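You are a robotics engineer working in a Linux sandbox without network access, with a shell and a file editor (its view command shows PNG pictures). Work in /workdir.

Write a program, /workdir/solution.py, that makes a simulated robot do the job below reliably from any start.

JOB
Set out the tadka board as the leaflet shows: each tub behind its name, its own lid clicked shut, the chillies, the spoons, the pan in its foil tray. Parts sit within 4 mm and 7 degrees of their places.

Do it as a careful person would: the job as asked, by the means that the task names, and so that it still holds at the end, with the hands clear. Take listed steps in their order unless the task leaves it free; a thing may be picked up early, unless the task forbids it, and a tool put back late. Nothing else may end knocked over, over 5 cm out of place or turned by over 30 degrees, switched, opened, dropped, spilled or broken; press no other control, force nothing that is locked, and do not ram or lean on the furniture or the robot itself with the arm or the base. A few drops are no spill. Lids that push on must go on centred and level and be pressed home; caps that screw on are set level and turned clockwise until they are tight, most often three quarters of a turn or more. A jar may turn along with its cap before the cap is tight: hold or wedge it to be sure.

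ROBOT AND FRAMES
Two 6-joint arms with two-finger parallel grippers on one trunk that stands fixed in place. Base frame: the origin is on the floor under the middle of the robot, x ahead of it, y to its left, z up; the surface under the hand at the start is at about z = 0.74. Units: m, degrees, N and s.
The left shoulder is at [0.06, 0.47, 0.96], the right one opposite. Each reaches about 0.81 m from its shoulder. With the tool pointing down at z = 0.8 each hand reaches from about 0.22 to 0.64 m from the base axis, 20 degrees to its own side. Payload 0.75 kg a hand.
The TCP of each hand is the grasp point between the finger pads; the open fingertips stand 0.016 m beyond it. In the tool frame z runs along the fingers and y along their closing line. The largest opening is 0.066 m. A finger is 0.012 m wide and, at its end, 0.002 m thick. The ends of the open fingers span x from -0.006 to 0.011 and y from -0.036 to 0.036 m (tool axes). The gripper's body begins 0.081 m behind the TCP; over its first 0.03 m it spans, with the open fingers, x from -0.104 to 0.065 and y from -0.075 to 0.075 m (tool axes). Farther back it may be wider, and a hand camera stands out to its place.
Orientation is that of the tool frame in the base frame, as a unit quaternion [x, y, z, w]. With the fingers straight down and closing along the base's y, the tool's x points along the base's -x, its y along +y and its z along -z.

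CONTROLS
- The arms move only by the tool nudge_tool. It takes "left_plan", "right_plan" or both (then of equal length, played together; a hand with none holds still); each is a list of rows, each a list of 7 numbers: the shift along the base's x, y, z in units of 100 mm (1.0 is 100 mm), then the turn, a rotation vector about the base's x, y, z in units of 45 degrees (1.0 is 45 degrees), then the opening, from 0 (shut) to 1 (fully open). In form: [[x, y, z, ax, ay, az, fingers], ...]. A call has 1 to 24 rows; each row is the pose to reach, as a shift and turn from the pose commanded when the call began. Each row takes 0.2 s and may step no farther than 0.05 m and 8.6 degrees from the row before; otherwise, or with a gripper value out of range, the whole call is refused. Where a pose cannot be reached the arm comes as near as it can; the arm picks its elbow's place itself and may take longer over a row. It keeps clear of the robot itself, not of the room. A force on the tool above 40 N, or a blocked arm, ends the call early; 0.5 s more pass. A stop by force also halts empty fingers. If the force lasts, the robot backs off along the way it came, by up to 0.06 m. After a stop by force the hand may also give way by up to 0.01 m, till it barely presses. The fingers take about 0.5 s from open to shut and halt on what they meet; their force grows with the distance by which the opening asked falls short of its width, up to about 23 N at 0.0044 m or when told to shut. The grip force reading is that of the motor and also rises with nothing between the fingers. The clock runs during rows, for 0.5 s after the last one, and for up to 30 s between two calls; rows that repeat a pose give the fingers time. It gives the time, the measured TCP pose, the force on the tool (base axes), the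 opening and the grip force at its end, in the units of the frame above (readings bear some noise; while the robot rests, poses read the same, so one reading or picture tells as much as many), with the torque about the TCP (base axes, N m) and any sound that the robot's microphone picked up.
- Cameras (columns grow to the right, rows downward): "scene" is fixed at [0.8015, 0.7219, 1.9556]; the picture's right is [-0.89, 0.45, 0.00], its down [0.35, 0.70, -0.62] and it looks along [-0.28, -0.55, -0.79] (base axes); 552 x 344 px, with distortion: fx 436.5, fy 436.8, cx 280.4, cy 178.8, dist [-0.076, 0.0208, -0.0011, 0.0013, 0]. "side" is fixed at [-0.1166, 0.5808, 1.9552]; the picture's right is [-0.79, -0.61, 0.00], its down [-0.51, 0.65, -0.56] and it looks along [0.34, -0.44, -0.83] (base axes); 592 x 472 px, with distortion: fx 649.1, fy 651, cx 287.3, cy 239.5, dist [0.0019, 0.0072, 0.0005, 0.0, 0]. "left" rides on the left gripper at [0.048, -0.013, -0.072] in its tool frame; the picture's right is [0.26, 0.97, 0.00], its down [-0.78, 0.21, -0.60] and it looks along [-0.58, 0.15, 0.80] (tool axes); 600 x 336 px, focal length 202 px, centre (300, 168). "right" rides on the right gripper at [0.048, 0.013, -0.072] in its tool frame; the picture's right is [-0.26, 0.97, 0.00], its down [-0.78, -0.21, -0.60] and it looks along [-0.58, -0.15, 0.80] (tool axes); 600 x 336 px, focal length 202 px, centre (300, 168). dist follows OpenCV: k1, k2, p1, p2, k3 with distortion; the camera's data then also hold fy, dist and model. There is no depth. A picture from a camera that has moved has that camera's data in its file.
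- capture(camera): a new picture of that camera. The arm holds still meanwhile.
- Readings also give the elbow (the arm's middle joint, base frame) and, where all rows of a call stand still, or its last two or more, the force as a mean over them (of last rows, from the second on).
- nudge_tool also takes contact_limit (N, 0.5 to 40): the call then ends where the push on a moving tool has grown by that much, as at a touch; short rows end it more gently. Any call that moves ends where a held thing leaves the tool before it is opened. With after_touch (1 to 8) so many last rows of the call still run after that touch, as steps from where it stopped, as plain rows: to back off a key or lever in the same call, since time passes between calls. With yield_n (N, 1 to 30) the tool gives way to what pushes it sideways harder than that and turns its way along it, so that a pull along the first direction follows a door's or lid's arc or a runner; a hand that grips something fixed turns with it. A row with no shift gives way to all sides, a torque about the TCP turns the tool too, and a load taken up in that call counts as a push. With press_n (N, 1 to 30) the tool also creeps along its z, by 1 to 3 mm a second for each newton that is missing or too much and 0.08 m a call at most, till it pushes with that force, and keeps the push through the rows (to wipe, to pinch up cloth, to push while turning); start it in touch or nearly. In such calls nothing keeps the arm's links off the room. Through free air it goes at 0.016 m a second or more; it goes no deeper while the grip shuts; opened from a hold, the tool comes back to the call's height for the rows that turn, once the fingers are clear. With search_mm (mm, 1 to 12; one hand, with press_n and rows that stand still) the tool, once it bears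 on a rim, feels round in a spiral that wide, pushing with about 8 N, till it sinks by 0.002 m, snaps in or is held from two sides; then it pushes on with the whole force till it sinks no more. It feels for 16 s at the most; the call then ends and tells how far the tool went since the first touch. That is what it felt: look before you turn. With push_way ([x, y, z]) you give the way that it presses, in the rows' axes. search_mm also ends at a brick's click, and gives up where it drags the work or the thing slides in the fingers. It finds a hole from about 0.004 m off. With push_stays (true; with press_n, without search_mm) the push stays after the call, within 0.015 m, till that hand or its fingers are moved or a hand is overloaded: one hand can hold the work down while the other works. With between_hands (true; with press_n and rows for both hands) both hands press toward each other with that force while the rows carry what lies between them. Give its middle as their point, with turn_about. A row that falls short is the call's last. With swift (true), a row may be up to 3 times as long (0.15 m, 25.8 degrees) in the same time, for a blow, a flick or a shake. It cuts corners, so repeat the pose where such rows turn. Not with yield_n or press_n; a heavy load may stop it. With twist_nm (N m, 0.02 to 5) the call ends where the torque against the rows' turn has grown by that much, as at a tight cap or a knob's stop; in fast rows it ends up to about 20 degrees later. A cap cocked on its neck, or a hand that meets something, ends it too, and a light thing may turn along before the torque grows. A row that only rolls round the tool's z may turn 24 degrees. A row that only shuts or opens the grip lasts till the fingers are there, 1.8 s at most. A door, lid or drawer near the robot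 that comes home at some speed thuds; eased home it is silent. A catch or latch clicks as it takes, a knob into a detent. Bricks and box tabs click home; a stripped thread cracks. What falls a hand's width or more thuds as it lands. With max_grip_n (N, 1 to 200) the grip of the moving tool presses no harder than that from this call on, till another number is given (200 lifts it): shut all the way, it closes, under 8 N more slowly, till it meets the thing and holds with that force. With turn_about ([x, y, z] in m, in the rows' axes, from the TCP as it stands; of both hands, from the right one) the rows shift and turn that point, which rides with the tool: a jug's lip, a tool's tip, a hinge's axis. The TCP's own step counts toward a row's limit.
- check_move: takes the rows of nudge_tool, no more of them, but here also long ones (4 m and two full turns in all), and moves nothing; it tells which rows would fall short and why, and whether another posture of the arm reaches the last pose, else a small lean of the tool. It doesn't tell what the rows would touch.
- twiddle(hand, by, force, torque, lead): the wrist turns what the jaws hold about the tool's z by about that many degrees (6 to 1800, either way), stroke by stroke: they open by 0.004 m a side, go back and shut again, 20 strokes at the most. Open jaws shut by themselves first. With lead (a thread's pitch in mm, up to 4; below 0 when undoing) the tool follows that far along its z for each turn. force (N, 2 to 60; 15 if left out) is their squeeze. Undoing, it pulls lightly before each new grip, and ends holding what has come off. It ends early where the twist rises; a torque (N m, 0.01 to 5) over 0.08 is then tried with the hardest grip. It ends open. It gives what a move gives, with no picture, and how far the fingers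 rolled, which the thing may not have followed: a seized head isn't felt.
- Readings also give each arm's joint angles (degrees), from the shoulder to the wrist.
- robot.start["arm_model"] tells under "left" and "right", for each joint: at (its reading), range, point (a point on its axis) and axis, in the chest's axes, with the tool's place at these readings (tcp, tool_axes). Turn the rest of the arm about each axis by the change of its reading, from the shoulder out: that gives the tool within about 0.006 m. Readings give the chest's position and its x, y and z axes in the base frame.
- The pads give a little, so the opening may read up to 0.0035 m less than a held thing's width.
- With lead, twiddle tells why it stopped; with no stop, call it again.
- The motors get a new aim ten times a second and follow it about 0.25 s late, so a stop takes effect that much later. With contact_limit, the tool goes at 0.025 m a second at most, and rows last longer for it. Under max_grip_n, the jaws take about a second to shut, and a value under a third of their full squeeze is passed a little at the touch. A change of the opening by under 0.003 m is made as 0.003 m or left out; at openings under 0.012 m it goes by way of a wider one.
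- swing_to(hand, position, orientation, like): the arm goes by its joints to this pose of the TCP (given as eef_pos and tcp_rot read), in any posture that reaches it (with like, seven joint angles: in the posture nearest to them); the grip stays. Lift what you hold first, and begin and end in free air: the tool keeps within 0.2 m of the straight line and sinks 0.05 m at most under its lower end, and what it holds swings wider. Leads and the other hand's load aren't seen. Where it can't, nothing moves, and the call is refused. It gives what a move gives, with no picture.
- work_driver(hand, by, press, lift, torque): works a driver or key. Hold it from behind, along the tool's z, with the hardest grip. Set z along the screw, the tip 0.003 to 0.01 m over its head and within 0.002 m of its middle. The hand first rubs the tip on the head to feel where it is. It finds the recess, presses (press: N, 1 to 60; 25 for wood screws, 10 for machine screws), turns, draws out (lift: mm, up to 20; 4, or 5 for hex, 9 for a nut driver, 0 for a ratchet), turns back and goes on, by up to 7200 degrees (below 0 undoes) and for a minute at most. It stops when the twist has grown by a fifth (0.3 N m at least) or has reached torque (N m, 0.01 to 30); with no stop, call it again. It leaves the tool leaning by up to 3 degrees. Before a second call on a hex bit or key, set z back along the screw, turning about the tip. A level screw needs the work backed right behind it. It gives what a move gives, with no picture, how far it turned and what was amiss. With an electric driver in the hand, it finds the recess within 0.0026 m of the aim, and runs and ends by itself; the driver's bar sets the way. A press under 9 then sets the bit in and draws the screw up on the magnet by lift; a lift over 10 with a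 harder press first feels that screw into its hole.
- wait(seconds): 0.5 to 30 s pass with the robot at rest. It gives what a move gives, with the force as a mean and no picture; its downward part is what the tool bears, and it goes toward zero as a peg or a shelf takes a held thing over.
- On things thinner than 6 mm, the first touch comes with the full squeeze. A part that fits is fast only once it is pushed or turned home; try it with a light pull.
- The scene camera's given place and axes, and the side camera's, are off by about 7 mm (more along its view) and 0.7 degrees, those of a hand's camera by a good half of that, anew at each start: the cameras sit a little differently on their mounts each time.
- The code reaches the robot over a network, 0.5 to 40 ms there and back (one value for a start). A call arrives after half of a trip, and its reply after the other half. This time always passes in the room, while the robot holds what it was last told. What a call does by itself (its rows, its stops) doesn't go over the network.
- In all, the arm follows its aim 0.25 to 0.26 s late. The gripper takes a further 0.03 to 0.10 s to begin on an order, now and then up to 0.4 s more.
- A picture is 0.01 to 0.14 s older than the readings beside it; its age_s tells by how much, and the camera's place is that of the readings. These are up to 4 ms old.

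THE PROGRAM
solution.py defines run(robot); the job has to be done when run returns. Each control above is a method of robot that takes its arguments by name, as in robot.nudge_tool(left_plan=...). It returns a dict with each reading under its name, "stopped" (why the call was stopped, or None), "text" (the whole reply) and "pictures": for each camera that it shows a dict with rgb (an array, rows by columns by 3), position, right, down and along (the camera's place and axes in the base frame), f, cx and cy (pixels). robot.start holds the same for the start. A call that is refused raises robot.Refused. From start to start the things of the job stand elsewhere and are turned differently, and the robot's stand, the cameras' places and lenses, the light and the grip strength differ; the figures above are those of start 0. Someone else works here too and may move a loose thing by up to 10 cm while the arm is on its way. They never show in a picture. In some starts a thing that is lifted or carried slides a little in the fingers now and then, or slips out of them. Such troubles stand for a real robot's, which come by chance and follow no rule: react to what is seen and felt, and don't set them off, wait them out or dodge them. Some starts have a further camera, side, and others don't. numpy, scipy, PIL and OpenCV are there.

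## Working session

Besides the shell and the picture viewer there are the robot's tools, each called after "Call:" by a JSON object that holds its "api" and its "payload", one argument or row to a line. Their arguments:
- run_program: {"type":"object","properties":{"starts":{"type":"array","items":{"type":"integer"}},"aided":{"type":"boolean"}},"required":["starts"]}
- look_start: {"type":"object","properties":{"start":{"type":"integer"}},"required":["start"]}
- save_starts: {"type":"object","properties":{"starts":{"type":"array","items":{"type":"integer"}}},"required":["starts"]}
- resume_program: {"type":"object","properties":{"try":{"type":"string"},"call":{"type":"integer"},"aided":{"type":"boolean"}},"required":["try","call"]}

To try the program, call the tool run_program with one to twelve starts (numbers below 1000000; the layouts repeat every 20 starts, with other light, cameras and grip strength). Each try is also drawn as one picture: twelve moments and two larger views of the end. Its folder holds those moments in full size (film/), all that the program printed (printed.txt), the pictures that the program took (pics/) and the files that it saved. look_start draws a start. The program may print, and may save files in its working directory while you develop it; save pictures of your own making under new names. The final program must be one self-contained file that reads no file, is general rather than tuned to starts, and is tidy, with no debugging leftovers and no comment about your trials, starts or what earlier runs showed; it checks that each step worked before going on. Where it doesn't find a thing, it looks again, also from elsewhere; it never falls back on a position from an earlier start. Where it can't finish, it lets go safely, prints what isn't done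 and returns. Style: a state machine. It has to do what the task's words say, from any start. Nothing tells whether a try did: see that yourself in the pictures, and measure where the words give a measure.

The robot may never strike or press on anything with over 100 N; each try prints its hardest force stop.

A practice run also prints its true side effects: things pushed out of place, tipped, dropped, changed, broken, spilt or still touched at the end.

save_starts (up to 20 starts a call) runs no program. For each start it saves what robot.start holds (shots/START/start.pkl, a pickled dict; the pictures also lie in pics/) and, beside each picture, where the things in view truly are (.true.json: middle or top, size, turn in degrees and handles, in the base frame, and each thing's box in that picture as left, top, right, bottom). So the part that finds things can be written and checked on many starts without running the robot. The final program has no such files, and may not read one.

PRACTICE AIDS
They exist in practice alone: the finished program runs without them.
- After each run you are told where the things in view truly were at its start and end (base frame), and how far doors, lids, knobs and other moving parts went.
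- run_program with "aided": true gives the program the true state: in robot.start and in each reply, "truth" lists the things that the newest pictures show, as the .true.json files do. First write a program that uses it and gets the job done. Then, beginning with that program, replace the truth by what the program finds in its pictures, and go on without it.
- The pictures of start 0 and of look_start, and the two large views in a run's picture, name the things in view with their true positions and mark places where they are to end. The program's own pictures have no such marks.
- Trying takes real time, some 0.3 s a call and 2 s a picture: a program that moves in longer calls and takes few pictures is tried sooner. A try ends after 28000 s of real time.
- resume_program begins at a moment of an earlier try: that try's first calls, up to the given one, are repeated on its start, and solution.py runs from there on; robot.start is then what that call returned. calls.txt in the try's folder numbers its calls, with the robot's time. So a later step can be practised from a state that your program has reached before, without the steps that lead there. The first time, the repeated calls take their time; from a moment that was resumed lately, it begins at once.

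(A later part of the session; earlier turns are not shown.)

View /workdir/start0/pics/000_side.png

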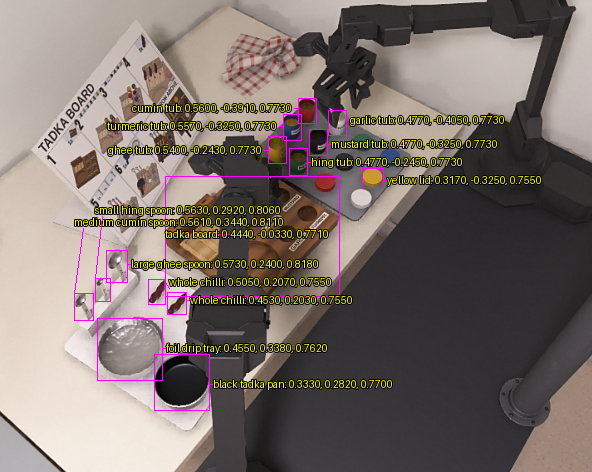

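```bash
cd /workdir && cat > dev/sv1.py <<'E'
from util import *
vs=views('010_start17')
sheet('sv',[upright(canvas(v,.8)) for v in vs],4)
E
cd dev && python sv1.py
```

```text
(no output)
```

View /workdir/view/sv.png

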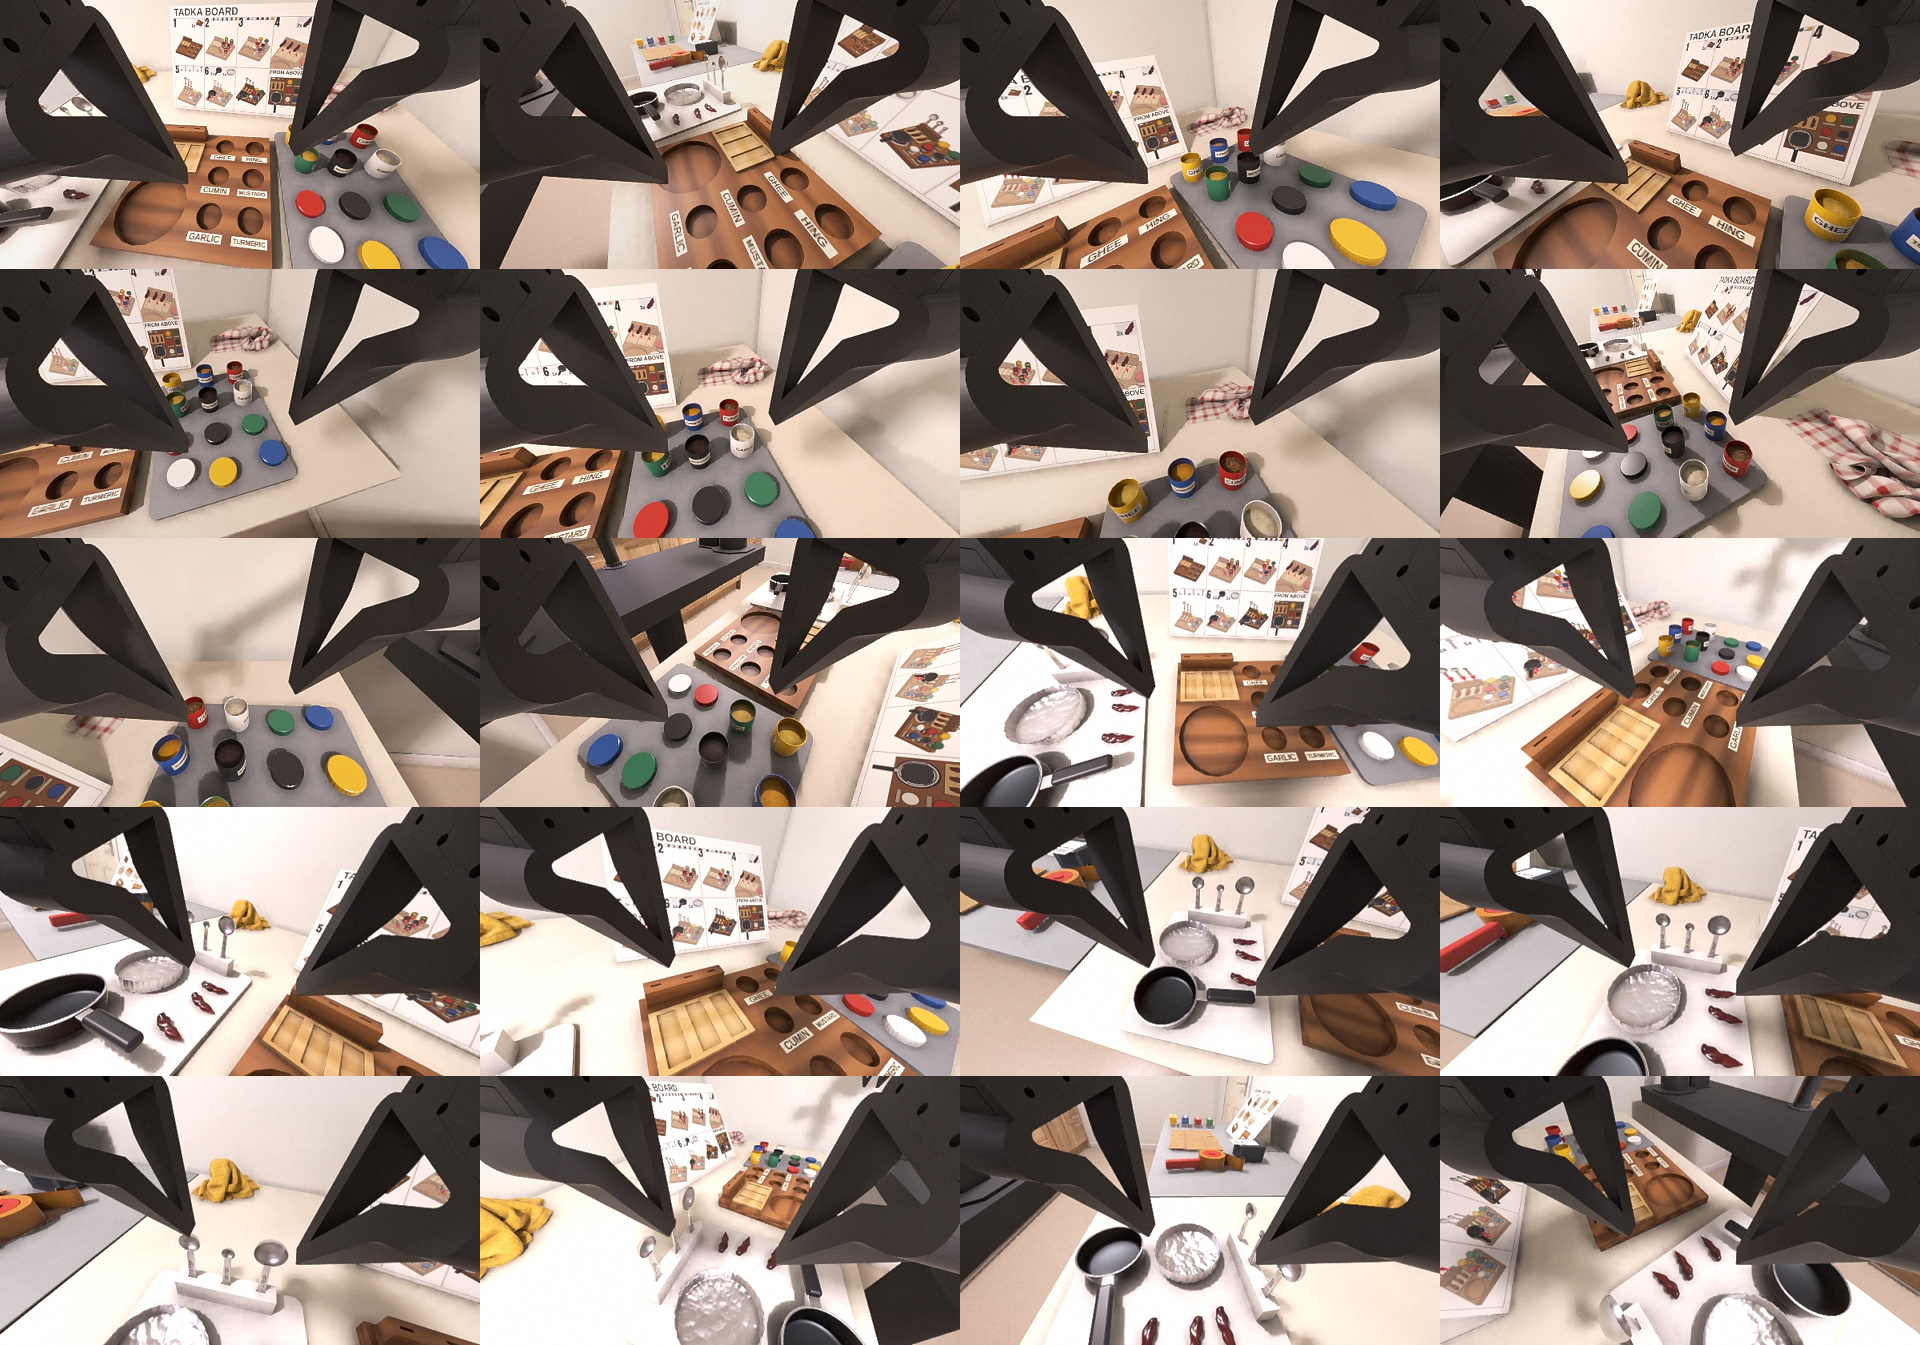

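```bash
cd /workdir && cp -r src src_v1 && cat > src/20_vision.py <<'E'


# ----------------------------------------------------------------------------------------------
# Seeing: the known outline of a thing is fitted to the edges in the hand cameras' pictures.
# ----------------------------------------------------------------------------------------------
@dataclass(frozen=True)
class Paint:
    """The mix of colour channels that rises into a thing, and its range of hue and saturation."""
    channel: tuple = (0.0, 0.6, 0.4)
    hue: tuple = (-180, 180)
    saturation: tuple = (0.0, 1.0)


PLAIN = Paint()
PAINTS = {"yellow": Paint((0.0, 0.7, -0.7), (34, 66), (0.5, 1.0)),
          "green": Paint((-0.7, 0.7, 0.0), (95, 180), (0.25, 1.0)),
          "red": Paint((0.7, -0.7, 0.0), (-25, 11), (0.42, 1.0)),
          "blue": Paint((-0.7, 0.0, 0.7), (-165, -110), (0.35, 1.0)),
          "black": Paint((-0.3, -0.4, -0.3), saturation=(0.0, 0.4)),
          "white": Paint((0.0, 0.4, 0.6), saturation=(0.0, 0.3))}
RISES, FALLS, EITHER = 1.0, -1.0, 0.0


class Outline:
    """Sample points of edges, each with its direction, its inner side and how the channel steps there."""

    def __init__(self, paint=PLAIN, rows=None):
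        self.paint = paint
        self.rows = np.zeros((0, 10)) if rows is None else rows

    points = property(lambda self: self.rows[:, 0:3])
    along = property(lambda self: self.rows[:, 3:6])
    inward = property(lambda self: self.rows[:, 6:9])
    step = property(lambda self: self.rows[:, 9])

    def __len__(self):
        return len(self.rows)

    def __getitem__(self, selection):
        return Outline(self.paint, self.rows[selection])

    def thinned(self, count):
        return self[np.unique(np.linspace(0, len(self) - 1, min(count, len(self))).astype(int))]

    def add(self, points, along, inward, step=EITHER):
        columns = [np.broadcast_to(column, np.shape(points)) for column in (points, along, inward)]
        self.rows = np.vstack([self.rows, np.column_stack([*columns, np.full(len(points), step)])])
        return self

    def line(self, start, end, inward, count, step=EITHER):
        start, end = np.array(start, float), np.array(end, float)
        shares = 0.04 + 0.92 * (np.arange(count)[:, None] + 0.5) / count
        return self.add(start + shares * (end - start), unit(end - start), inward, step)

    def rectangle(self, x0, x1, y0, y1, z, spacing, step=EITHER):
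        across, deep = max(2, round((x1 - x0) / spacing)), max(2, round((y1 - y0) / spacing))
        self.line((x0, y0, z), (x1, y0, z), (0, 1, 0), across, step)
        self.line((x0, y1, z), (x1, y1, z), (0, -1, 0), across, step)
        self.line((x0, y0, z), (x0, y1, z), (1, 0, 0), deep, step)
        return self.line((x1, y0, z), (x1, y1, z), (-1, 0, 0), deep, step)

    def arc(self, centre, radius, count, step=EITHER, middle=0.0, span=2 * math.pi):
        outward = bearings(middle + span * ((np.arange(count) + 0.5) / count - 0.5))
        return self.add(np.array(centre) + radius * outward, np.cross(UP, outward), -outward, step)

    def silhouette(self, clouds, eye, spacing, step=EITHER):
        """Adds the contour, as seen from the eye, of a body made of these convex clouds of points."""
        sight = unit(np.vstack(clouds).mean(0) - eye)
        sideways = unit(np.cross(sight, (0.48, 0.6, 0.64)))
        axes = np.array([sideways, np.cross(sight, sideways), sight]).T

        def flatten(points):
            local = (points - eye) @ axes
            return local[:, :2] / np.maximum(local[:, 2:], 0.01)

        rings = [cloud[cv2.convexHull(flatten(cloud).astype(np.float32), returnPoints=False)[:, 0]]
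                 for cloud in clouds]
        for ring in rings:
            sides = np.roll(ring, -1, 0) - ring
            lengths = np.linalg.norm(np.cross(sides, unit(ring - eye)), axis=1) + 1e-9
            ends = np.cumsum(lengths)
            marks = np.arange(0.5 * spacing, ends[-1], spacing)
            side = np.searchsorted(ends, marks)
            points = ring[side] + sides[side] * (1 - (ends[side] - marks) / lengths[side])[:, None]
            keep = np.ones(len(points), bool)
            for other in (flatten(other) for other in rings if other is not ring):
                edges, offsets = np.roll(other, -1, 0) - other, flatten(points)[:, None] - other
                keep &= (edges[:, 0] * offsets[..., 1] - edges[:, 1] * offsets[..., 0]).min(1) < 0
            self.add(points[keep], unit(sides[side][keep]), unit(ring.mean(0) - points[keep]), step)
        return self

    def placed(self, matrix):
        turn = matrix[:3, :3].T
        return Outline(self.paint, np.column_stack([apply(matrix, self.points), self.along @ turn,
                                                    self.inward @ turn, self.step]))


class Solid:
    """A box or an upright cylinder that stands on the origin of its pose."""

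    def __init__(self, place, size, round_=False):
        self.place, self.size, self.round = place, size, round_
        self.half = np.array(size, float) / 2
        self.local = shifted(inverse(place), [0, 0, -self.half[2]])

    def placed(self, matrix):
        return Solid(matrix @ self.place, self.size, self.round)

    def distance(self, points):
        """How far each point lies outside (below 0: inside)."""
        p = np.abs(apply(self.local, points))
        if self.round:
            gaps = np.stack([np.hypot(p[..., 0], p[..., 1]) - self.half[0], p[..., 2] - self.half[2]], -1)
        else:
            gaps = p - self.half
        return np.linalg.norm(np.maximum(gaps, 0), axis=-1) + np.minimum(gaps.max(-1), 0)

    def hides(self, eye, points, margin):
        """Which points lie behind the solid, grown by margin, as seen from the eye."""
        origin, half = apply(self.local, eye), self.half + margin
        rays = apply(self.local, points) - origin + 1e-9
        low, high = (-half - origin) / rays, (half - origin) / rays
        enter, leave = np.minimum(low, high), np.maximum(low, high)
        if self.round:
            square = (rays[:, :2] ** 2).sum(1)
            closest = -(rays[:, :2] @ origin[:2]) / square
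            chord = closest ** 2 - (origin[:2] @ origin[:2] - half[0] ** 2) / square
            chord = np.sign(chord) * np.sqrt(np.abs(chord))
            enter[:, :2], leave[:, :2] = (closest - chord)[:, None], (closest + chord)[:, None]
        enter, leave = enter.max(1), leave.min(1)
        return (enter < leave) & (enter < 1) & (leave > 0)


class View:
    """A picture together with the camera's pose."""

    def __init__(self, picture, camera):
        self.rgb = picture["rgb"].astype(np.float32)
        self.smooth = cv2.GaussianBlur(self.rgb, (0, 0), 0.7)
        self.hsv = cv2.cvtColor(self.smooth + 4, cv2.COLOR_RGB2HSV)
        self.focal = float(picture["f"])
        self.centre = np.array([picture["cx"], picture["cy"]], float) - 0.5
        self.free = np.zeros(self.rgb.shape[:2], np.uint8)
        self.free[2:-2, 2:-2] = 1
        self.camera = camera

    @property
    def eye(self):
        return self.camera[:3, 3]

    def project(self, points):
        local = (np.asarray(points) - self.eye) @ self.camera[:3, :3]
        depth = np.maximum(local[..., 2:], 0.002)
        return np.clip(local[..., :2] / depth * self.focal + self.centre, -8000, 8000)

    @staticmethod
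    def sample(image, pixels, how=cv2.INTER_LINEAR, border=cv2.BORDER_REPLICATE):
        flat = pixels.reshape(-1, 2).astype(np.float32)
        grid = np.vstack([flat, np.zeros((256 - len(flat) % 256, 2), np.float32)]).reshape(-1, 256, 2)
        values = cv2.remap(image, grid, None, how, borderMode=border).reshape(-1, *image.shape[2:])
        return values[:len(flat)].reshape(pixels.shape[:-1] + image.shape[2:])

    def shows(self, pixels):
        return self.sample(self.free, pixels, cv2.INTER_NEAREST, cv2.BORDER_CONSTANT) > 0

    def cover(self, points, margin=3):
        """Leaves out the part of the picture that the hull of these points takes up."""
        hull = cv2.convexHull(np.rint(self.project(points)).astype(np.int32))
        cv2.fillConvexPoly(self.free, hull, 0)
        cv2.polylines(self.free, [hull], True, 0, 2 * margin + 1)

    def painted(self, paint, pixels=None):
        """Which pixels have the paint's colour."""
        hsv = self.hsv if pixels is None else self.sample(self.hsv, pixels, cv2.INTER_NEAREST)
        hue, saturation = (hsv[..., 0] - paint.hue[0]) % 360, hsv[..., 1]
        return ((hue <= paint.hue[1] - paint.hue[0]) & (saturation >= paint.saturation[0])
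                & (saturation <= paint.saturation[1]))

    def slopes(self, paint, blur):
        """The steps of the paint's channel to the right and downward, softened for a coarse search."""
        level = cv2.GaussianBlur(np.log(self.rgb + 14) @ np.float32(paint.channel), (0, 0), blur)
        size = 2 * round(1.5 * blur) + 1
        near = cv2.dilate(self.painted(paint).astype(np.uint8), np.ones((size, size), np.uint8)) & self.free
        down, right = np.gradient(level)
        return np.dstack([right, down]) * (near * np.float32(2.5 * blur))[..., None]

    def normals(self, outline):
        """Where the edge points appear, and the direction across each edge toward its inside."""
        pixels = self.project(outline.points)
        along = unit(self.project(outline.points + 1e-4 * outline.along) - pixels)
        across = np.c_[along[:, 1], -along[:, 0]]
        inward = self.project(outline.points + 1e-4 * outline.inward) - pixels
        return pixels, across * np.where((across * inward).sum(1) < 0, -1, 1)[:, None]

    def sees(self, points, solids=(), margin=1.5 * MM):
        keep = self.shows(self.project(points)) & ((points - self.eye) @ self.camera[:3, 2] > 0.02)
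        for solid in solids:
            keep &= ~solid.hides(self.eye, points, margin)
        return keep


def agreement(slopes, across, step):
    """From 0 to 1, how well coarse slopes answer edges with these normals and steps."""
    rise = slopes[..., 0] * across[..., 0] + slopes[..., 1] * across[..., 1]
    skew = slopes[..., 0] * across[..., 1] - slopes[..., 1] * across[..., 0]
    rise = np.maximum(np.where(step == EITHER, np.abs(rise), rise * np.float32(step)) - np.abs(skew), 0)
    return rise / (rise + 0.12)


def peaks_of(scores, count):
    """The flat indices of the highest local maxima of a grid of scores."""
    peaks = np.flatnonzero(scores >= cv2.dilate(scores, np.ones((5, 5), np.uint8)))
    return peaks[np.argsort(-scores.ravel()[peaks])[:count]]


def best_shifts(view, outline, reach, count):
    """The shifts of the outline's image, up to reach pixels, that lay it best on edges."""
    outline = outline.thinned(160)
    pixels, across = view.normals(outline)
    stride = 1 if reach <= 10 else 2
    steps = np.arange(-(reach // stride), reach // stride + 1) * stride
    shifts = np.stack(np.meshgrid(steps, steps), -1)
    slopes = view.sample(view.slopes(outline.paint, 1.3), shifts[:, :, None] + pixels,
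                         cv2.INTER_NEAREST, cv2.BORDER_CONSTANT)
    scores = agreement(slopes, across, outline.step).sum(-1) * (1 - 0.1 * (shifts ** 2).sum(-1) / reach ** 2)
    return shifts.reshape(-1, 2)[peaks_of(scores, count)]


def find_edges(view, outline, reach, threshold):
    """For each edge point, how far across its edge the picture's edge lies (nan if there is none)."""
    pixels, across = view.normals(outline)
    steps = np.arange(-math.ceil(reach) - 2, math.ceil(reach) + 2.1, 0.5)
    places = pixels[:, None] + steps[:, None] * across[:, None]
    colours = view.sample(view.smooth, places)
    rises, levels = colours[:, 2:] - colours[:, :-2], 0.5 * (colours[:, 2:] + colours[:, :-2]) + 14
    response = (rises / levels) @ outline.paint.channel * view.shows(places[:, 1:-1])
    signs = np.where(outline.step[:, None] == EITHER, np.sign(response), outline.step[:, None])
    response, steps = response * signs, steps[1:-1]
    here = response[:, 2:-2]
    score = np.tanh(here / 0.2) * np.exp(-0.5 * (steps[2:-2] / (0.7 * reach)) ** 2)
    score *= (here >= response[:, 3:-1]) & (here > response[:, 1:-3]) & (here > threshold)

    # The edge's exact place is taken from the plain slope: the relative one leans to the darker side.
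    rows, best = np.arange(len(outline)), score.argmax(1) + 2
    weights = signs[rows, best, None] * outline.paint.channel / levels[rows, best]
    window = np.einsum("nkc,nc->nk", rises[rows[:, None], best[:, None] + np.arange(-2, 3)], weights)
    top = window[:, 1:4].argmax(1) + 1
    before, here, after = (window[rows, top + k] for k in (-1, 0, 1))
    offset = np.clip(0.25 * (before - after) / np.minimum(before - 2 * here + after, -1e-6), -0.4, 0.4)
    return np.where(score.max(1) > 0, steps[best + top - 2] + offset, np.nan), across


def edge_jacobian(view, points, across, centre):
    """How a twist about the centre moves the points' images along the given directions."""
    local = (points - view.eye) @ view.camera[:3, :3]
    slant = -(across * local[:, :2]).sum(1) / local[:, 2]
    gradient = (np.c_[across, slant] * view.focal / local[:, 2:]) @ view.camera[:3, :3].T
    return np.c_[np.cross(points - centre, gradient), gradient]


@dataclass
class Fit:
    """A fitted pose, how many edge points were in sight and matched, and the spread of its twist."""
    place: np.ndarray
    centre: np.ndarray
    seen: int = 0
    matched: int = 0
    painted: float = 0.0
    covariance: np.ndarray = field(default_factory=lambda: np.eye(6))

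    @property
    def share(self):
        return self.matched / max(1, self.seen)

    @property
    def merit(self):
        return self.matched * self.share


def spread(turn, shift):
    """A covariance of a twist from its standard deviations."""
    return np.diag(np.r_[np.broadcast_to(turn, 3), np.broadcast_to(shift, 3)] ** 2 + 1e-14)


def fit_outline(views, shape, guess, prior, centre=None, search=0, solids=(), tries=1, threshold=0.035):
    """Fits a thing's pose; shape(eye) is its outline in its own frame. Searches in the first view."""
    centre = guess[:3, 3] if centre is None else centre
    information = np.linalg.inv(prior)

    def in_sight(view, place):
        outline = shape(apply(inverse(place), view.eye)).placed(place)
        return outline[view.sees(outline.points, solids)]

    def refine(twist, reaches):
        for reach in reaches:
            offsets, jacobians, colours = [], [], []
            for view in views:
                outline = in_sight(view, twisted(guess, twist, centre))
                offset, across = find_edges(view, outline, reach, threshold)
                offsets.append(offset)
                jacobians.append(edge_jacobian(view, outline.points, across, centre + twist[3:]))
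                colours.append(view.painted(outline.paint, view.project(outline.points) + 2 * across))
            offsets = np.concatenate(offsets)
            seen, found = len(offsets), np.isfinite(offsets)
            if seen < 8:
                return Fit(guess, centre)
            offsets, jacobian = offsets[found], np.vstack(jacobians)[found]
            step, scale = np.zeros(6), max(0.4, reach / 4)
            for _ in range(4):
                weighted = jacobian.T / (1 + ((offsets - jacobian @ step) / scale) ** 2) / (4 * scale ** 2)
                normal = weighted @ jacobian + information
                step = np.linalg.solve(normal, weighted @ offsets - information @ twist)
            twist = twist + step
        matched = int((np.abs(offsets - jacobian @ step) < 0.9).sum())
        return Fit(twisted(guess, twist, centre), centre + twist[3:], seen, matched,
                   np.concatenate(colours).mean(), np.linalg.inv(normal))

    outline = in_sight(views[0], guess)
    if search == 0 or len(outline) < 8:
        return refine(np.zeros(6), (4, 3, 2, 1.5))
    points = np.repeat(outline.thinned(20).points, 2, 0)
    directions = np.tile(np.eye(2), (len(points) // 2, 1))
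    jacobian = edge_jacobian(views[0], points, directions, centre)
    gain = np.linalg.solve(jacobian.T @ jacobian / 25 + information, jacobian.T @ directions / 25)
    reaches = (7, 5, 4, 3, 2, 1.5) if search > 12 else (4, 3, 2.5, 2, 1.5)
    fits = [refine(gain @ shift, reaches) for shift in best_shifts(views[0], outline, search, tries)]
    return max(fits, key=lambda fit: fit.merit)


def sweep(view, slopes, outline, origins, yaws):
    """The summed agreement of the outline set at each origin and yaw, and how much of it is in sight."""
    axes = view.camera[:3, :3]
    cos, sin = (np.float32(f(yaws))[:, None] for f in (np.cos, np.sin))

    def turned(vectors):
        parts = (vectors * (1, 1, 0), np.cross(UP, vectors), vectors * UP)
        level, quarter, upright = (np.float32(part @ axes).T[:, None] for part in parts)
        return level * cos + quarter * sin + upright

    x, y, z = turned(outline.points) + np.float32((origins - view.eye) @ axes).T[:, :, None]
    z = np.maximum(z, 0.002)
    x, y = x / z, y / z
    (ax, ay, az), (ix, iy, iz) = turned(outline.along), turned(outline.inward)
    across = np.stack([ay - y * az, x * az - ax], -1)
    side = np.sign(across[..., 0] * (ix - x * iz) + across[..., 1] * (iy - y * iz))
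    across *= (side / (np.hypot(across[..., 0], across[..., 1]) + 1e-6))[..., None]
    pixels = np.clip(np.stack([x, y], -1) * view.focal + np.float32(view.centre), -8000, 8000)
    found = view.sample(slopes, pixels, cv2.INTER_NEAREST, cv2.BORDER_CONSTANT)
    return agreement(found, across, outline.step).mean(1), view.shows(pixels).mean(1)
E
python - <<'E'
import re
p='/workdir/src/10_geometry.py'; s=open(p).read()
s=s.replace('''def tool_rotation(''','''def bearings(angles):
    """Level unit vectors at these angles from the x axis."""
    return np.stack([np.cos(angles), np.sin(angles), np.zeros_like(angles)], -1)


def tool_rotation(''')
open(p,'w').write(s)
for p in ('/workdir/src/25_board.py','/workdir/src/27_gripper.py'):
    s=open(p).read().replace('DARKER','FALLS').replace('BRIGHTER','RISES')
    s=s.replace("return Outline(BOARD_OUTLINE.rows[~RAIL.hides(eye, BOARD_OUTLINE.points, -0.3 * MM)])","return BOARD_OUTLINE[~RAIL.hides(eye, BOARD_OUTLINE.points, -0.3 * MM)]")
    open(p,'w').write(s)
p='/workdir/exp/common.py'; s=open(p).read().replace('fit_outline(v,','fit_outline([v],'); open(p,'w').write(s)
E
cat dev/ba_board.py | head -60; cat dev/shape1.py | head -50
```

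```text
import sys; sys.path.insert(0,'/workdir/tools')
from rect import *; from mont import *
from scipy.spatial.transform import Rotation as Rot
from scipy.optimize import least_squares
from scipy import ndimage
import glob
np.set_printoptions(precision=2,suppress=True,linewidth=160)
G=dict(wx1=38,wx2=110,wy1=92,wy2=12,wy3=-68,wr=22.3,lw=28.5,lh=7,ld=34,rx=-73,ry=-58,rr=62.5,tx0=-135,tx1=-9,ty0=13,ty1=96,th=6,
       g1=-112,g2=-72,g3=-32,gw=12.5,gy0=20,gy1=90,ax0=-136,ax1=-8,ay0=104,ay1=128,ah=38,s1=-120,s2=-70,s3=-29,sy=116,sw=7.2,sh=2,wd=12,rd=10,gd=3)
names=list(G)
def model(g):
    P=[];N=[];K=[];L=[]
    def seg(a,b,k,n,lab):
        a=np.array(a,float);b=np.array(b,float); t=(np.arange(n)+.5)/n*.9+.05
        P.append(a+t[:,None]*(b-a)); N.append(np.tile((b-a)/np.linalg.norm(b-a),(n,1))); K.extend([k]*n); L.extend([lab]*n)
    def box(x0,x1,y0,y1,z,k,n,m,lab):
        c=[(x0,y0,z),(x1,y0,z),(x1,y1,z),(x0,y1,z)]
        for i in range(4): seg(c[i],c[(i+1)%4],k,(n,m)[i%2],lab)
    def circ(x,y,z,r,k,n,lab):
        a=np.arange(n)*2*np.pi/n; P.append(np.c_[x+r*np.cos(a),y+r*np.sin(a),a*0+z]); N.append(np.c_[-np.sin(a),np.cos(a),a*0]); K.extend([k]*n); L.extend([lab]*n)
    for x in (g['wx1'],g['wx2']):
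        for y in (g['wy1'],g['wy2'],g['wy3']):
            circ(x,y,0,g['wr'],-1,36,'well'); box(x-g['lw'],x+g['lw'],y-g['ld']-g['lh'],y-g['ld']+g['lh'],0,1,10,4,'label')
    circ(g['rx'],g['ry'],0,g['rr'],-1,72,'recess')
    box(g['tx0'],g['tx1'],g['ty0'],g['ty1'],g['th'],1,20,14,'tray')
    for x in ('g1','g2','g3'): box(g[x]-g['gw'],g[x]+g['gw'],g['gy0'],g['gy1'],g['th'],-1,5,12,'groove')
    box(g['ax0'],g['ax1'],g['ay0'],g['ay1'],g['ah'],0,20,6,'rail')
    for x in ('s1','s2','s3'): box(g[x]-g['sw'],g[x]+g['sw'],g['sy']-g['sh'],g['sy']+g['sh'],g['ah'],-1,6,2,'slot')
    box(-145,145,-130,130,0,0,40,40,'edge')
    return np.vstack(P),np.vstack(N),np.array(K),np.array(L)
def cam_of(x,c):
    R=Rot.from_rotvec(x[:3]).as_matrix()@c['R0']; return R,c['p0']+x[3:]
def pr(x,c,P):
    R,p=cam_of(x,c); q=(P-p)@R.T; return q[:,:2]/np.maximum(q[:,2:],1)*202.3+[299.5,167.5],q[:,2]
fs=sorted(glob.glob('/workdir/runs/005_start0/pics/0*_right.png'))[:8]+sorted(glob.glob('/workdir/runs/005_start0/pics/0*_left.png'))[:9]
Rb=Rot.from_euler('z',-92,degrees=True).as_matrix(); tb=np.array([444,-33,764.])
cams=[]
for f in fs:
    c=pic(f); R=np.array([c['right'],c['down'],c['along']]); R=Rot.from_matrix(R).as_matrix()
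    c['R0']=R@Rb; c['p0']=Rb.T@(np.array(c['position'])*1000-tb); c['x']=np.zeros(6); c['name']=f[-13:]
    im=c['rgb'].astype(np.float32); c['g']=cv2.GaussianBlur(im[...,1]*.6+im[...,2]*.4,(0,0),.7)
    b=cv2.GaussianBlur(im,(0,0),1); m=((b.max(2)<70)&(b[...,0]<1.35*b[...,2]+3)).astype(np.uint8); m=cv2.morphologyEx(m,cv2.MORPH_OPEN,np.ones((5,5)))
    c['mask']=cv2.dilate(m,np.ones((7,7)))
    cams.append(c)
def hidden(g,p,P):
    lo=np.array([g['ax0'],g['ay0'],0])+.5; hi=np.array([g['ax1'],g['ay1'],g['ah']])-.5; d=P-p
    t0=(lo-p)/d; t1=(hi-p)/d; a=np.minimum(t0,t1).max(1); b=np.maximum(t0,t1).min(1); return (a<b)&(a<1)
def measure(c,g,R,shift=False):
    P,T,K,L=model(g); uv,z=pr(c['x'],c,P); u2,_=pr(c['x'],c,P+T*.1); t=u2-uv; t/=np.linalg.norm(t,axis=1,keepdims=True)+1e-9; n=np.c_[t[:,1],-t[:,0]]
    ok=(z>20)&(uv[:,0]>4)&(uv[:,0]<595)&(uv[:,1]>4)&(uv[:,1]<331)&~hidden(g,cam_of(c['x'],c)[1],P)
    i=np.nonzero(ok)[0]
    if shift:
        lg=cv2.GaussianBlur(np.log(c['g']+10),(0,0),1.5); gy,gx=np.gradient(lg); gx[c['mask']>0]=0; gy[c['mask']>0]=0
        S=np.array([(a,b) for a in range(-36,37) for b in range(-36,37)]); q=np.rint(uv[i,None]+S).astype(int); x=q[...,0].clip(0,599); y=q[...,1].clip(0,335)
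        r=gx[y,x]*n[i,0,None]+gy[y,x]*n[i,1,None]; r=np.where(K[i,None]==0,abs(r),r*K[i,None]); s=np.tanh(r/.08).sum(0); return S[s.argmax()]
    i=i[c['mask'][uv[i,1].astype(int),uv[i,0].astype(int)]==0]
    k=np.arange(-R-1,R+1.1,.5); q=uv[i,None]+k[None,:,None]*n[i,None]
    v=ndimage.map_coordinates(c['g'],[q[...,1],q[...,0]],order=1,mode='nearest'); r=(v[:,2:]-v[:,:-2])/(v.mean(1,keepdims=True)+10); r=np.where(K[i,None]==0,abs(r),r*K[i,None]); k=k[1:-1]
    pk=(r[:,1:-1]>=r[:,2:])&(r[:,1:-1]>r[:,:-2]); sc=np.where(pk,np.tanh(r[:,1:-1]/.2)*np.exp(-.5*(k[1:-1]/(R*.7))**2),-1); j=sc.argmax(1)+1; a=np.arange(len(i))
    good=(sc.max(1)>0)&(r[a,j]>.06); d=k[j]+.25*(r[a,j-1]-r[a,j+1])/np.minimum(r[a,j-1]-2*r[a,j]+r[a,j+1],-1e-6)
from util import *
run='009_start20'; V=views(run,'tub')+views(run,'lid'); tr={t['name']:t for t in V[0].truth} if V[0].truth else {}
tr={t['name']:t for t in shot_truth(0)}
names=[n for n in tr if 'tub' in n]
def cyl(eye,rb,rt,ri,z0,z1):
    a=math.atan2(eye[1],eye[0]); d=math.hypot(*eye[:2]); o=Outline(); half=math.acos(min(1,rt/d))
    o.arc((0,0,z1),rt,24,middle=a+math.pi,span=2*math.pi-2*half if 0 else 2.6); o.arc((0,0,z1),ri,20,middle=a,span=2.4)
    o.arc((0,0,z0),rb,16,middle=a,span=max(.1,2*half-.3))
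    for s in(1,-1):
        u=np.array([math.cos(a+s*half),math.sin(a+s*half),0]); o.line(u*rb+[0,0,z0],u*rt+[0,0,z1],-u,12)
    return o
x0=np.r_[20.5,21,20,749,797,np.ravel([np.array(tr[n]['centre'][:2])*1000 for n in names])]; sd=np.r_[2,2,2,2,2,[2]*12]
def items(x):
    out=[]; P=[pose([*x[5+2*i:7+2*i]*MM,0]) for i in range(6)]
    for v in V:
        for i,p in enumerate(P):
            if norm(v.eye-p[:3,3]-[0,0,.78])>.24: continue
            o=cyl(v.eye-p[:3,3],*x[:5]*MM).placed(p); k=np.ones(len(o),bool)
            for j,q in enumerate(P):
                if j!=i: k&=~Solid(shifted(q,[0,0,.749]),(.042,.042,.048),True).hides(v.eye,o.points,.002)
            out.append((v,o,k))
    return out
x,s=refine_shape(items,x0,sd,reaches=(4,3,2,1.5,1.5)); print('rb rt ri z0 z1',x[:5],s[:5]); print((x-x0)[5:])
ims=[]
for i,n in enumerate(names):
    c=np.r_[x[5+2*i:7+2*i]*MM,0]; A,Z=np.meshgrid(np.radians(np.arange(-120,120,.6))+(tr[n]['yaw']-90)*DEG,np.arange(50,-2,-.25)*MM+.749); N=np.stack([np.cos(A),np.sin(A),0*A],-1); P=c+N*.0208+Z[...,None]*UP
    sc=[(unit(v.eye-P[100,200])@N[100,200])/norm(v.eye-P[100,200])*v.shows(v.project(P[100:101,120:280])).mean() for v in V]; v=V[np.argmax(sc)]
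    im=v.sample(v.rgb,v.project(P),cv2.INTER_CUBIC).clip(0,255).astype(np.uint8)
    for a in range(0,400,50): cv2.line(im,(a,0),(a,8),(0,255,0))
    for z in range(0,208,40): cv2.line(im,(0,z),(8,z),(0,255,0))
    text(im,n,200); ims.append(im)
# lids
lids=[(.317,-.245),(.317,-.325),(.317,-.405),(.397,-.245),(.397,-.325),(.397,-.405)]
def items2(x):
    return [(v,cyl(v.eye-np.r_[c*MM,0],*x[:5]*MM).placed(pose([*c*MM,0])),None) for v in V for c in x[5:].reshape(6,2) if norm(v.eye-[*c*MM,.76])<.22]
x0=np.r_[24,23.5,23.5,749,762,np.ravel(lids)*1000]; x,s=refine_shape(items2,x0,sd,reaches=(4,3,2,1.5,1.5)); print('lid rb rt rnear z0 z1',x[:5],s[:5]); print((x-x0)[5:])
rec,cal=load_cal(run); W=views(run,'well')+views(run,'board')
def items3(x):
    out=[]
    for v in W:
        e=apply(inverse(cal.board),v.eye); o=Outline()
        for c,R,d in [(w,x[0],x[1]) for w in WELLS.values()]+[(RECESS,x[2],x[3])]:
            a=math.atan2(c[1]-e[1],c[0]-e[0]); o.arc((*c,-d*MM),R*MM,14,middle=a,span=1.2)
            o.arc((*c,0),R*MM,14)
        out.append((v,o.placed(cal.board),None))
    return out
for d in(8,12): x,s=refine_shape(items3,[22.4,d,63,d],[1,5,1,5],reaches=(6,4,3,2,1.5),thr=.02); print('well R depth, recess R depth',x,s)
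sheet('a',ims,3)
```

```bash
cd /workdir
cat > dev/sh2.py <<'E'
from util import *
V=views('010_start15'); tr={}
for v in V:
    for t in (v.truth or []): tr[t['name']]=t
print(tr.keys())
tr={t['name']:t for t in shot_truth(15)}
s=tr['large ghee spoon']; print(s)
c=np.array(s['centre']); ims=[]
vs=sorted([v for v in V if v.shows(v.project(c))],key=lambda v:norm(v.eye-c))
for v in vs[:2]:
    ims.append(planeview(v,pose([c[0],c[1],0.743],rot_z(0)),-80,80,-50,50,k=5))
V=views('009_start20','pan'); t={t['name']:t for t in shot_truth(0)}['black tadka pan']; c=np.array(t['centre'])
for v in V[:4]: ims.append(closeup(v,c,.24,500)[0])
sheet('a',[np.hstack(ims[:2]),np.hstack(ims[2:5])],1)
E
cd dev && python sh2.py
```

```text
dict_keys(['tadka board', 'ghee tub', 'hing tub', 'cumin tub', 'mustard tub', 'garlic tub', 'turmeric tub', 'large ghee spoon', 'medium cumin spoon', 'small hing spoon', 'foil drip tray', 'black tadka pan', 'whole chilli', 'yellow lid'])
{'name': 'large ghee spoon', 'centre': [0.694, 0.278, 0.743], 'size': [0.042, 0.015, 0.13], 'yaw': -78.0, 'tilt': 83, 'foot_top_z': [0.727, 0.759], 'box': [201, 288, 250, 330]}
```

View /workdir/view/a.png

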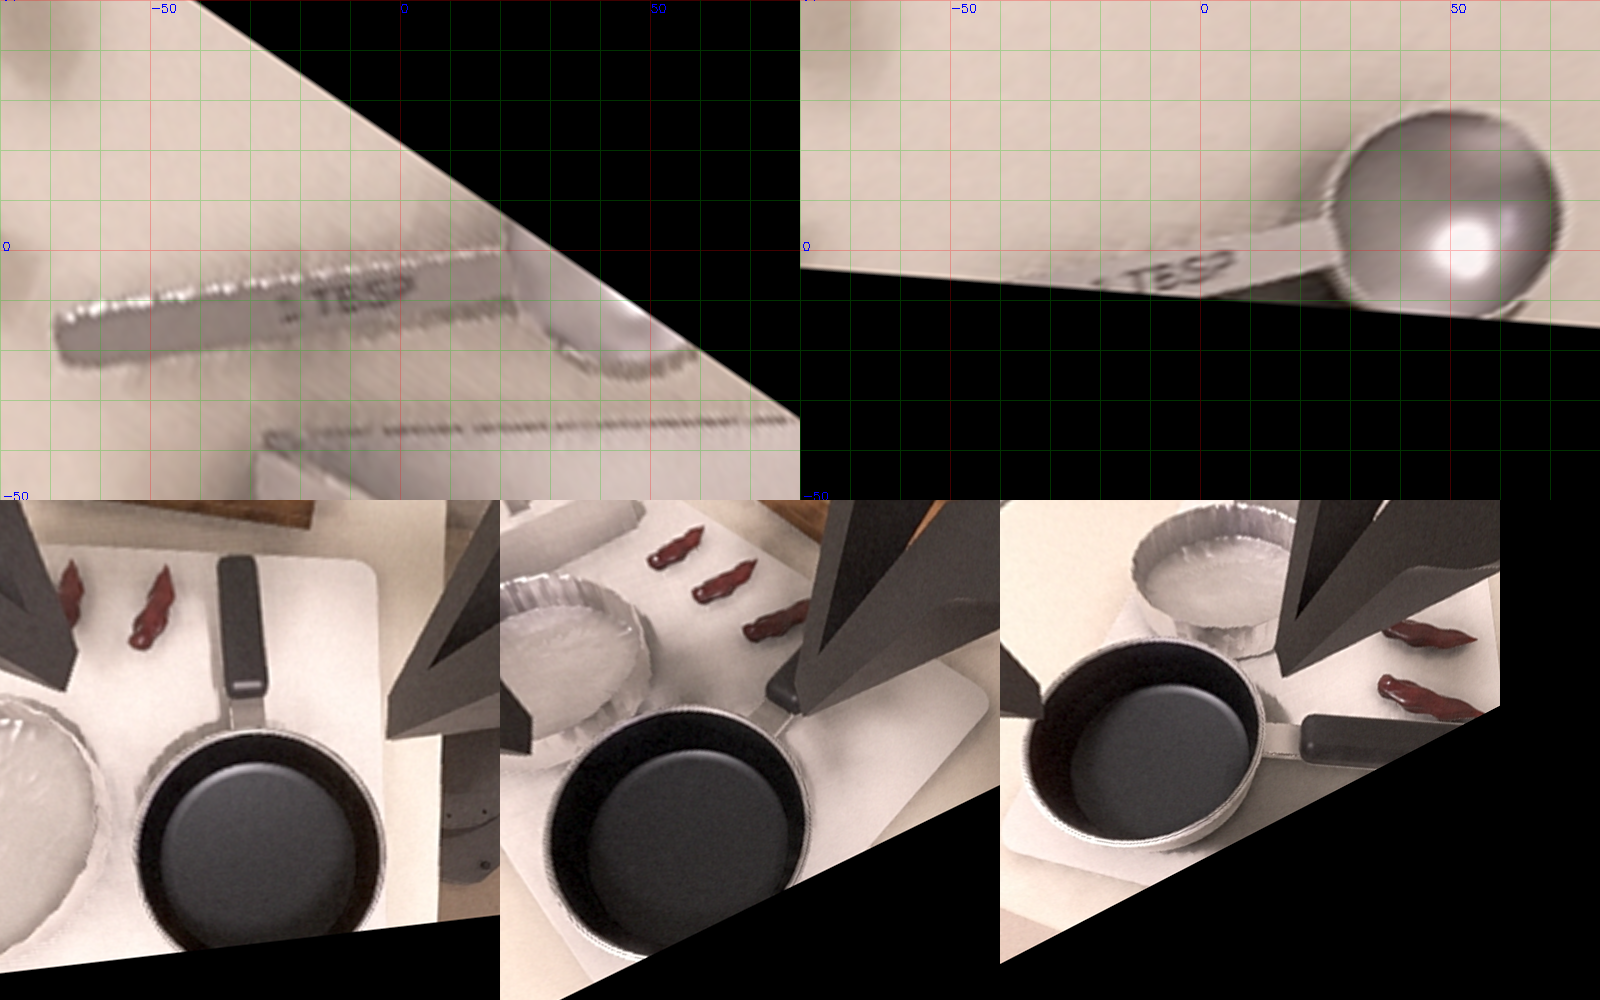

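```bash
cd /workdir && cat > src/26_things.py <<'E'


# ----------------------------------------------------------------------------------------------
# The things. Each has its frame in the middle of its foot, with z up as it stands in its place.
# ----------------------------------------------------------------------------------------------
def rings(*profile, count=48):
    """The cloud of a round body, from pairs of radius and height in mm."""
    around = bearings(np.arange(count) * 2 * math.pi / count)
    return np.vstack([(radius * around + height * UP) * MM for radius, height in profile])


def block(xs, ys, zs):
    """The corners of a box, from its bounds in mm."""
    return np.array(list(itertools.product(xs, ys, zs))) * MM


def box_round(cloud, round_=False):
    low, high = cloud.min(0), cloud.max(0)
    return Solid(pose((low + high) / 2 * (1, 1, 0) + low * UP), high - low, round_)


class Thing:
    paint = PLAIN
    step = EITHER
    spacing = 3 * MM
    symmetric = False
    clouds = ()

    def __init__(self, name):
        self.name = name
        self.place = None
        self.body = [box_round(cloud, len(cloud) > 8 and self.symmetric) for cloud in self.clouds]

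    def shape(self, eye):
        return Outline(self.paint).silhouette(self.clouds, eye, self.spacing, self.step)

    def solids(self):
        return [] if self.place is None else [solid.placed(self.place) for solid in self.body]


class Mat(Thing):
    spacing = 8 * MM
    clouds = (block((-160, 160), (-125, 125), (0, 9)),)

    def shape(self, eye):
        outline = Outline().rectangle(-0.16, 0.16, -0.125, 0.125, 9 * MM, self.spacing)
        return outline


class Holder(Thing):
    clouds = (block((-75, 75), (-13, 13), (0, 36)),)

    def shape(self, eye):
        return Outline().rectangle(-0.075, 0.075, -0.013, 0.013, 36 * MM, self.spacing)


class Tub(Thing):
    step = RISES
    symmetric = True
    clouds = (rings((18.5, 0), (20.3, 0.8), (21, 2.5), (21, 48)),)

    def __init__(self, name, colour):
        super().__init__(name)
        self.paint = PAINTS[colour]


class Lid(Thing):
    step = RISES
    symmetric = True
    spacing = 2.5 * MM
    clouds = (rings((24, 0), (24, 11.6), (23.3, 12.6)),)

    def __init__(self, name, colour):
        super().__init__(name)
        self.paint = PAINTS[colour]


def pod(*stations):
    """A cloud of flattened rings across x, from their x, y and half width in mm."""
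    angles = np.arange(16) * math.pi / 8
    return np.vstack([np.c_[np.full(16, x), y + half * np.cos(angles), 6 + min(6, 0.66 * half) * np.sin(angles)]
                      for x, y, half in stations]) * MM


class Chilli(Thing):
    paint = PAINTS["red"]
    step = RISES
    spacing = 2.2 * MM
    clouds = (pod((-30, 0, 2), (-28, 0, 5), (-25, 0, 7), (-12, 0, 9.2), (0, 0, 6)),
              pod((-3, 0, 6), (8, 0, 7.5), (20, 1, 4.5), (30, 3, 0.7)))


class Spoon(Thing):
    spacing = 2.2 * MM

    def __init__(self, name, length, radius, depth):
        self.bowl = pose((0, 0, (length - radius) * MM), rot_x(-math.pi / 2))
        self.radius = radius * MM
        cap = rings(*[(radius * math.cos(a), depth * math.sin(a)) for a in np.arange(5) * 21 * DEG], count=24)
        handle = np.vstack([block((-6, 6), (-1, 1), (0,)), block((-4.7, 4.7), (-1, 1), (length - 2 * radius + 1,))])
        self.clouds = (handle, apply(self.bowl, cap))
        super().__init__(name)


class Foil(Thing):
    symmetric = True
    spacing = 4 * MM
    clouds = (rings((57, 0), (60.5, 27), count=64),)


class Pan(Thing):
    clouds = (rings((46, 0), (50, 6), (53, 43), count=64), block((64, 148), (-10.5, 10.5), (29, 41)))

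    def shape(self, eye):
        return Outline().arc((0, 0, 43 * MM), 51 * MM, 90, FALLS).silhouette(self.clouds[1:], eye, self.spacing, FALLS)
E
cat >> dev/util.py <<'E'
COL=dict(ghee='yellow',hing='green',cumin='red',mustard='black',garlic='white',turmeric='blue')
def make(name):
    if 'tub' in name: return Tub(name,COL[name.split()[0]])
    if 'lid' in name: return Lid(name,name.split()[0])
    if 'chilli' in name: return Chilli(name)
    if 'spoon' in name: return Spoon(name,*dict(large=(130,20.5,13.5),medium=(117,14.3,9.5),small=(106,9,5.5))[name.split()[0]])
    if 'foil' in name: return Foil(name)
    if 'pan' in name: return Pan(name)
def truth_pose(t):
    c=np.array(t['centre']); R=rot_z(t['yaw']*DEG); n=t['name']
    if 'spoon' in n:
        if t['tilt']>45: R=R@rot_x(-t['tilt']*DEG)
        return pose(c-R@[0,t['size'][1]/2-.001,t['size'][2]/2],R)
    return pose(c-R@[.0475 if 'pan' in n else 0,0,t['size'][2]/2],R)
def overlay(v,th,place,size,px=300,solids=()):
    c=apply(place,np.vstack(th.clouds).mean(0) if not isinstance(th,Pan) else [.04,0,.03]); im,proj=closeup(v,c,size,px)
    o=th.shape(apply(inverse(place),v.eye)).placed(place); o=o[v.sees(o.points,solids)]
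    if len(o):
        off,_=find_edges(v,o,1.5,.035)
        for p,e in zip(proj(o.points),off): cv2.circle(im,tuple(np.rint(p).astype(int).tolist()),1,(0,255,0) if abs(e)<.9 else (255,0,255),-1)
    return im
E
cat > dev/sh3.py <<'E'
from util import *
ims=[]
for tag,key,size in (('chilli','chilli',.08),('spoon','spoon',.15),('foil','foil',.15),('pan','pan',.22)):
    V=views('009_start20',tag); V=V[:3] if tag=='spoon' else V
    for t in shot_truth(0):
        if key not in t['name']: continue
        th=make(t['name']); g=truth_pose(t)
        f=fit_outline(V,th.shape,g,spread([2*DEG,2*DEG,4*DEG] if key=='spoon' else [0,0,4*DEG],[3*MM,3*MM,1*MM]),search=8,tries=2)
        d=twist_between(g,f.place); print(t['name'],d[:3]/DEG,d[3:]/MM,f.seen,round(f.share,2),round(f.painted,2))
        c=apply(g,np.vstack(th.clouds).mean(0)); vs=sorted([v for v in V if v.shows(v.project(c))],key=lambda v:norm(v.eye-c))
        for v in vs[:3 if key in('foil','pan') else 2]: ims.append(overlay(v,th,f.place,size,320))
sheet('a',ims,6)
E
cd dev && python sh3.py
```

```text
whole chilli [ 0.    0.   -1.04] [-0.82  1.06  0.95] 149 0.59 0.81
whole chilli [ 0.    0.   -1.17] [-0.58 -0.49  0.03] 277 0.53 0.67
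whole chilli [ 0.    0.   -1.04] [ 0.06 -1.08 -0.16] 257 0.59 0.71
large ghee spoon [-0.07  3.03 -2.43] [-5.3  -1.47  0.  ] 257 0.56 1.0
medium cumin spoon [0.31 1.01 2.28] [-0.59 -1.35  0.55] 243 0.62 1.0
small hing spoon [0.13 1.43 2.06] [-1.19 -2.    0.07] 221 0.61 1.0
foil drip tray [-0.   -0.    3.07] [ 0.76 -0.78  0.84] 312 0.61 1.0
black tadka pan [-0.   0.  -0.1] [-0.04  0.17 -3.16] 586 0.25 1.0
```

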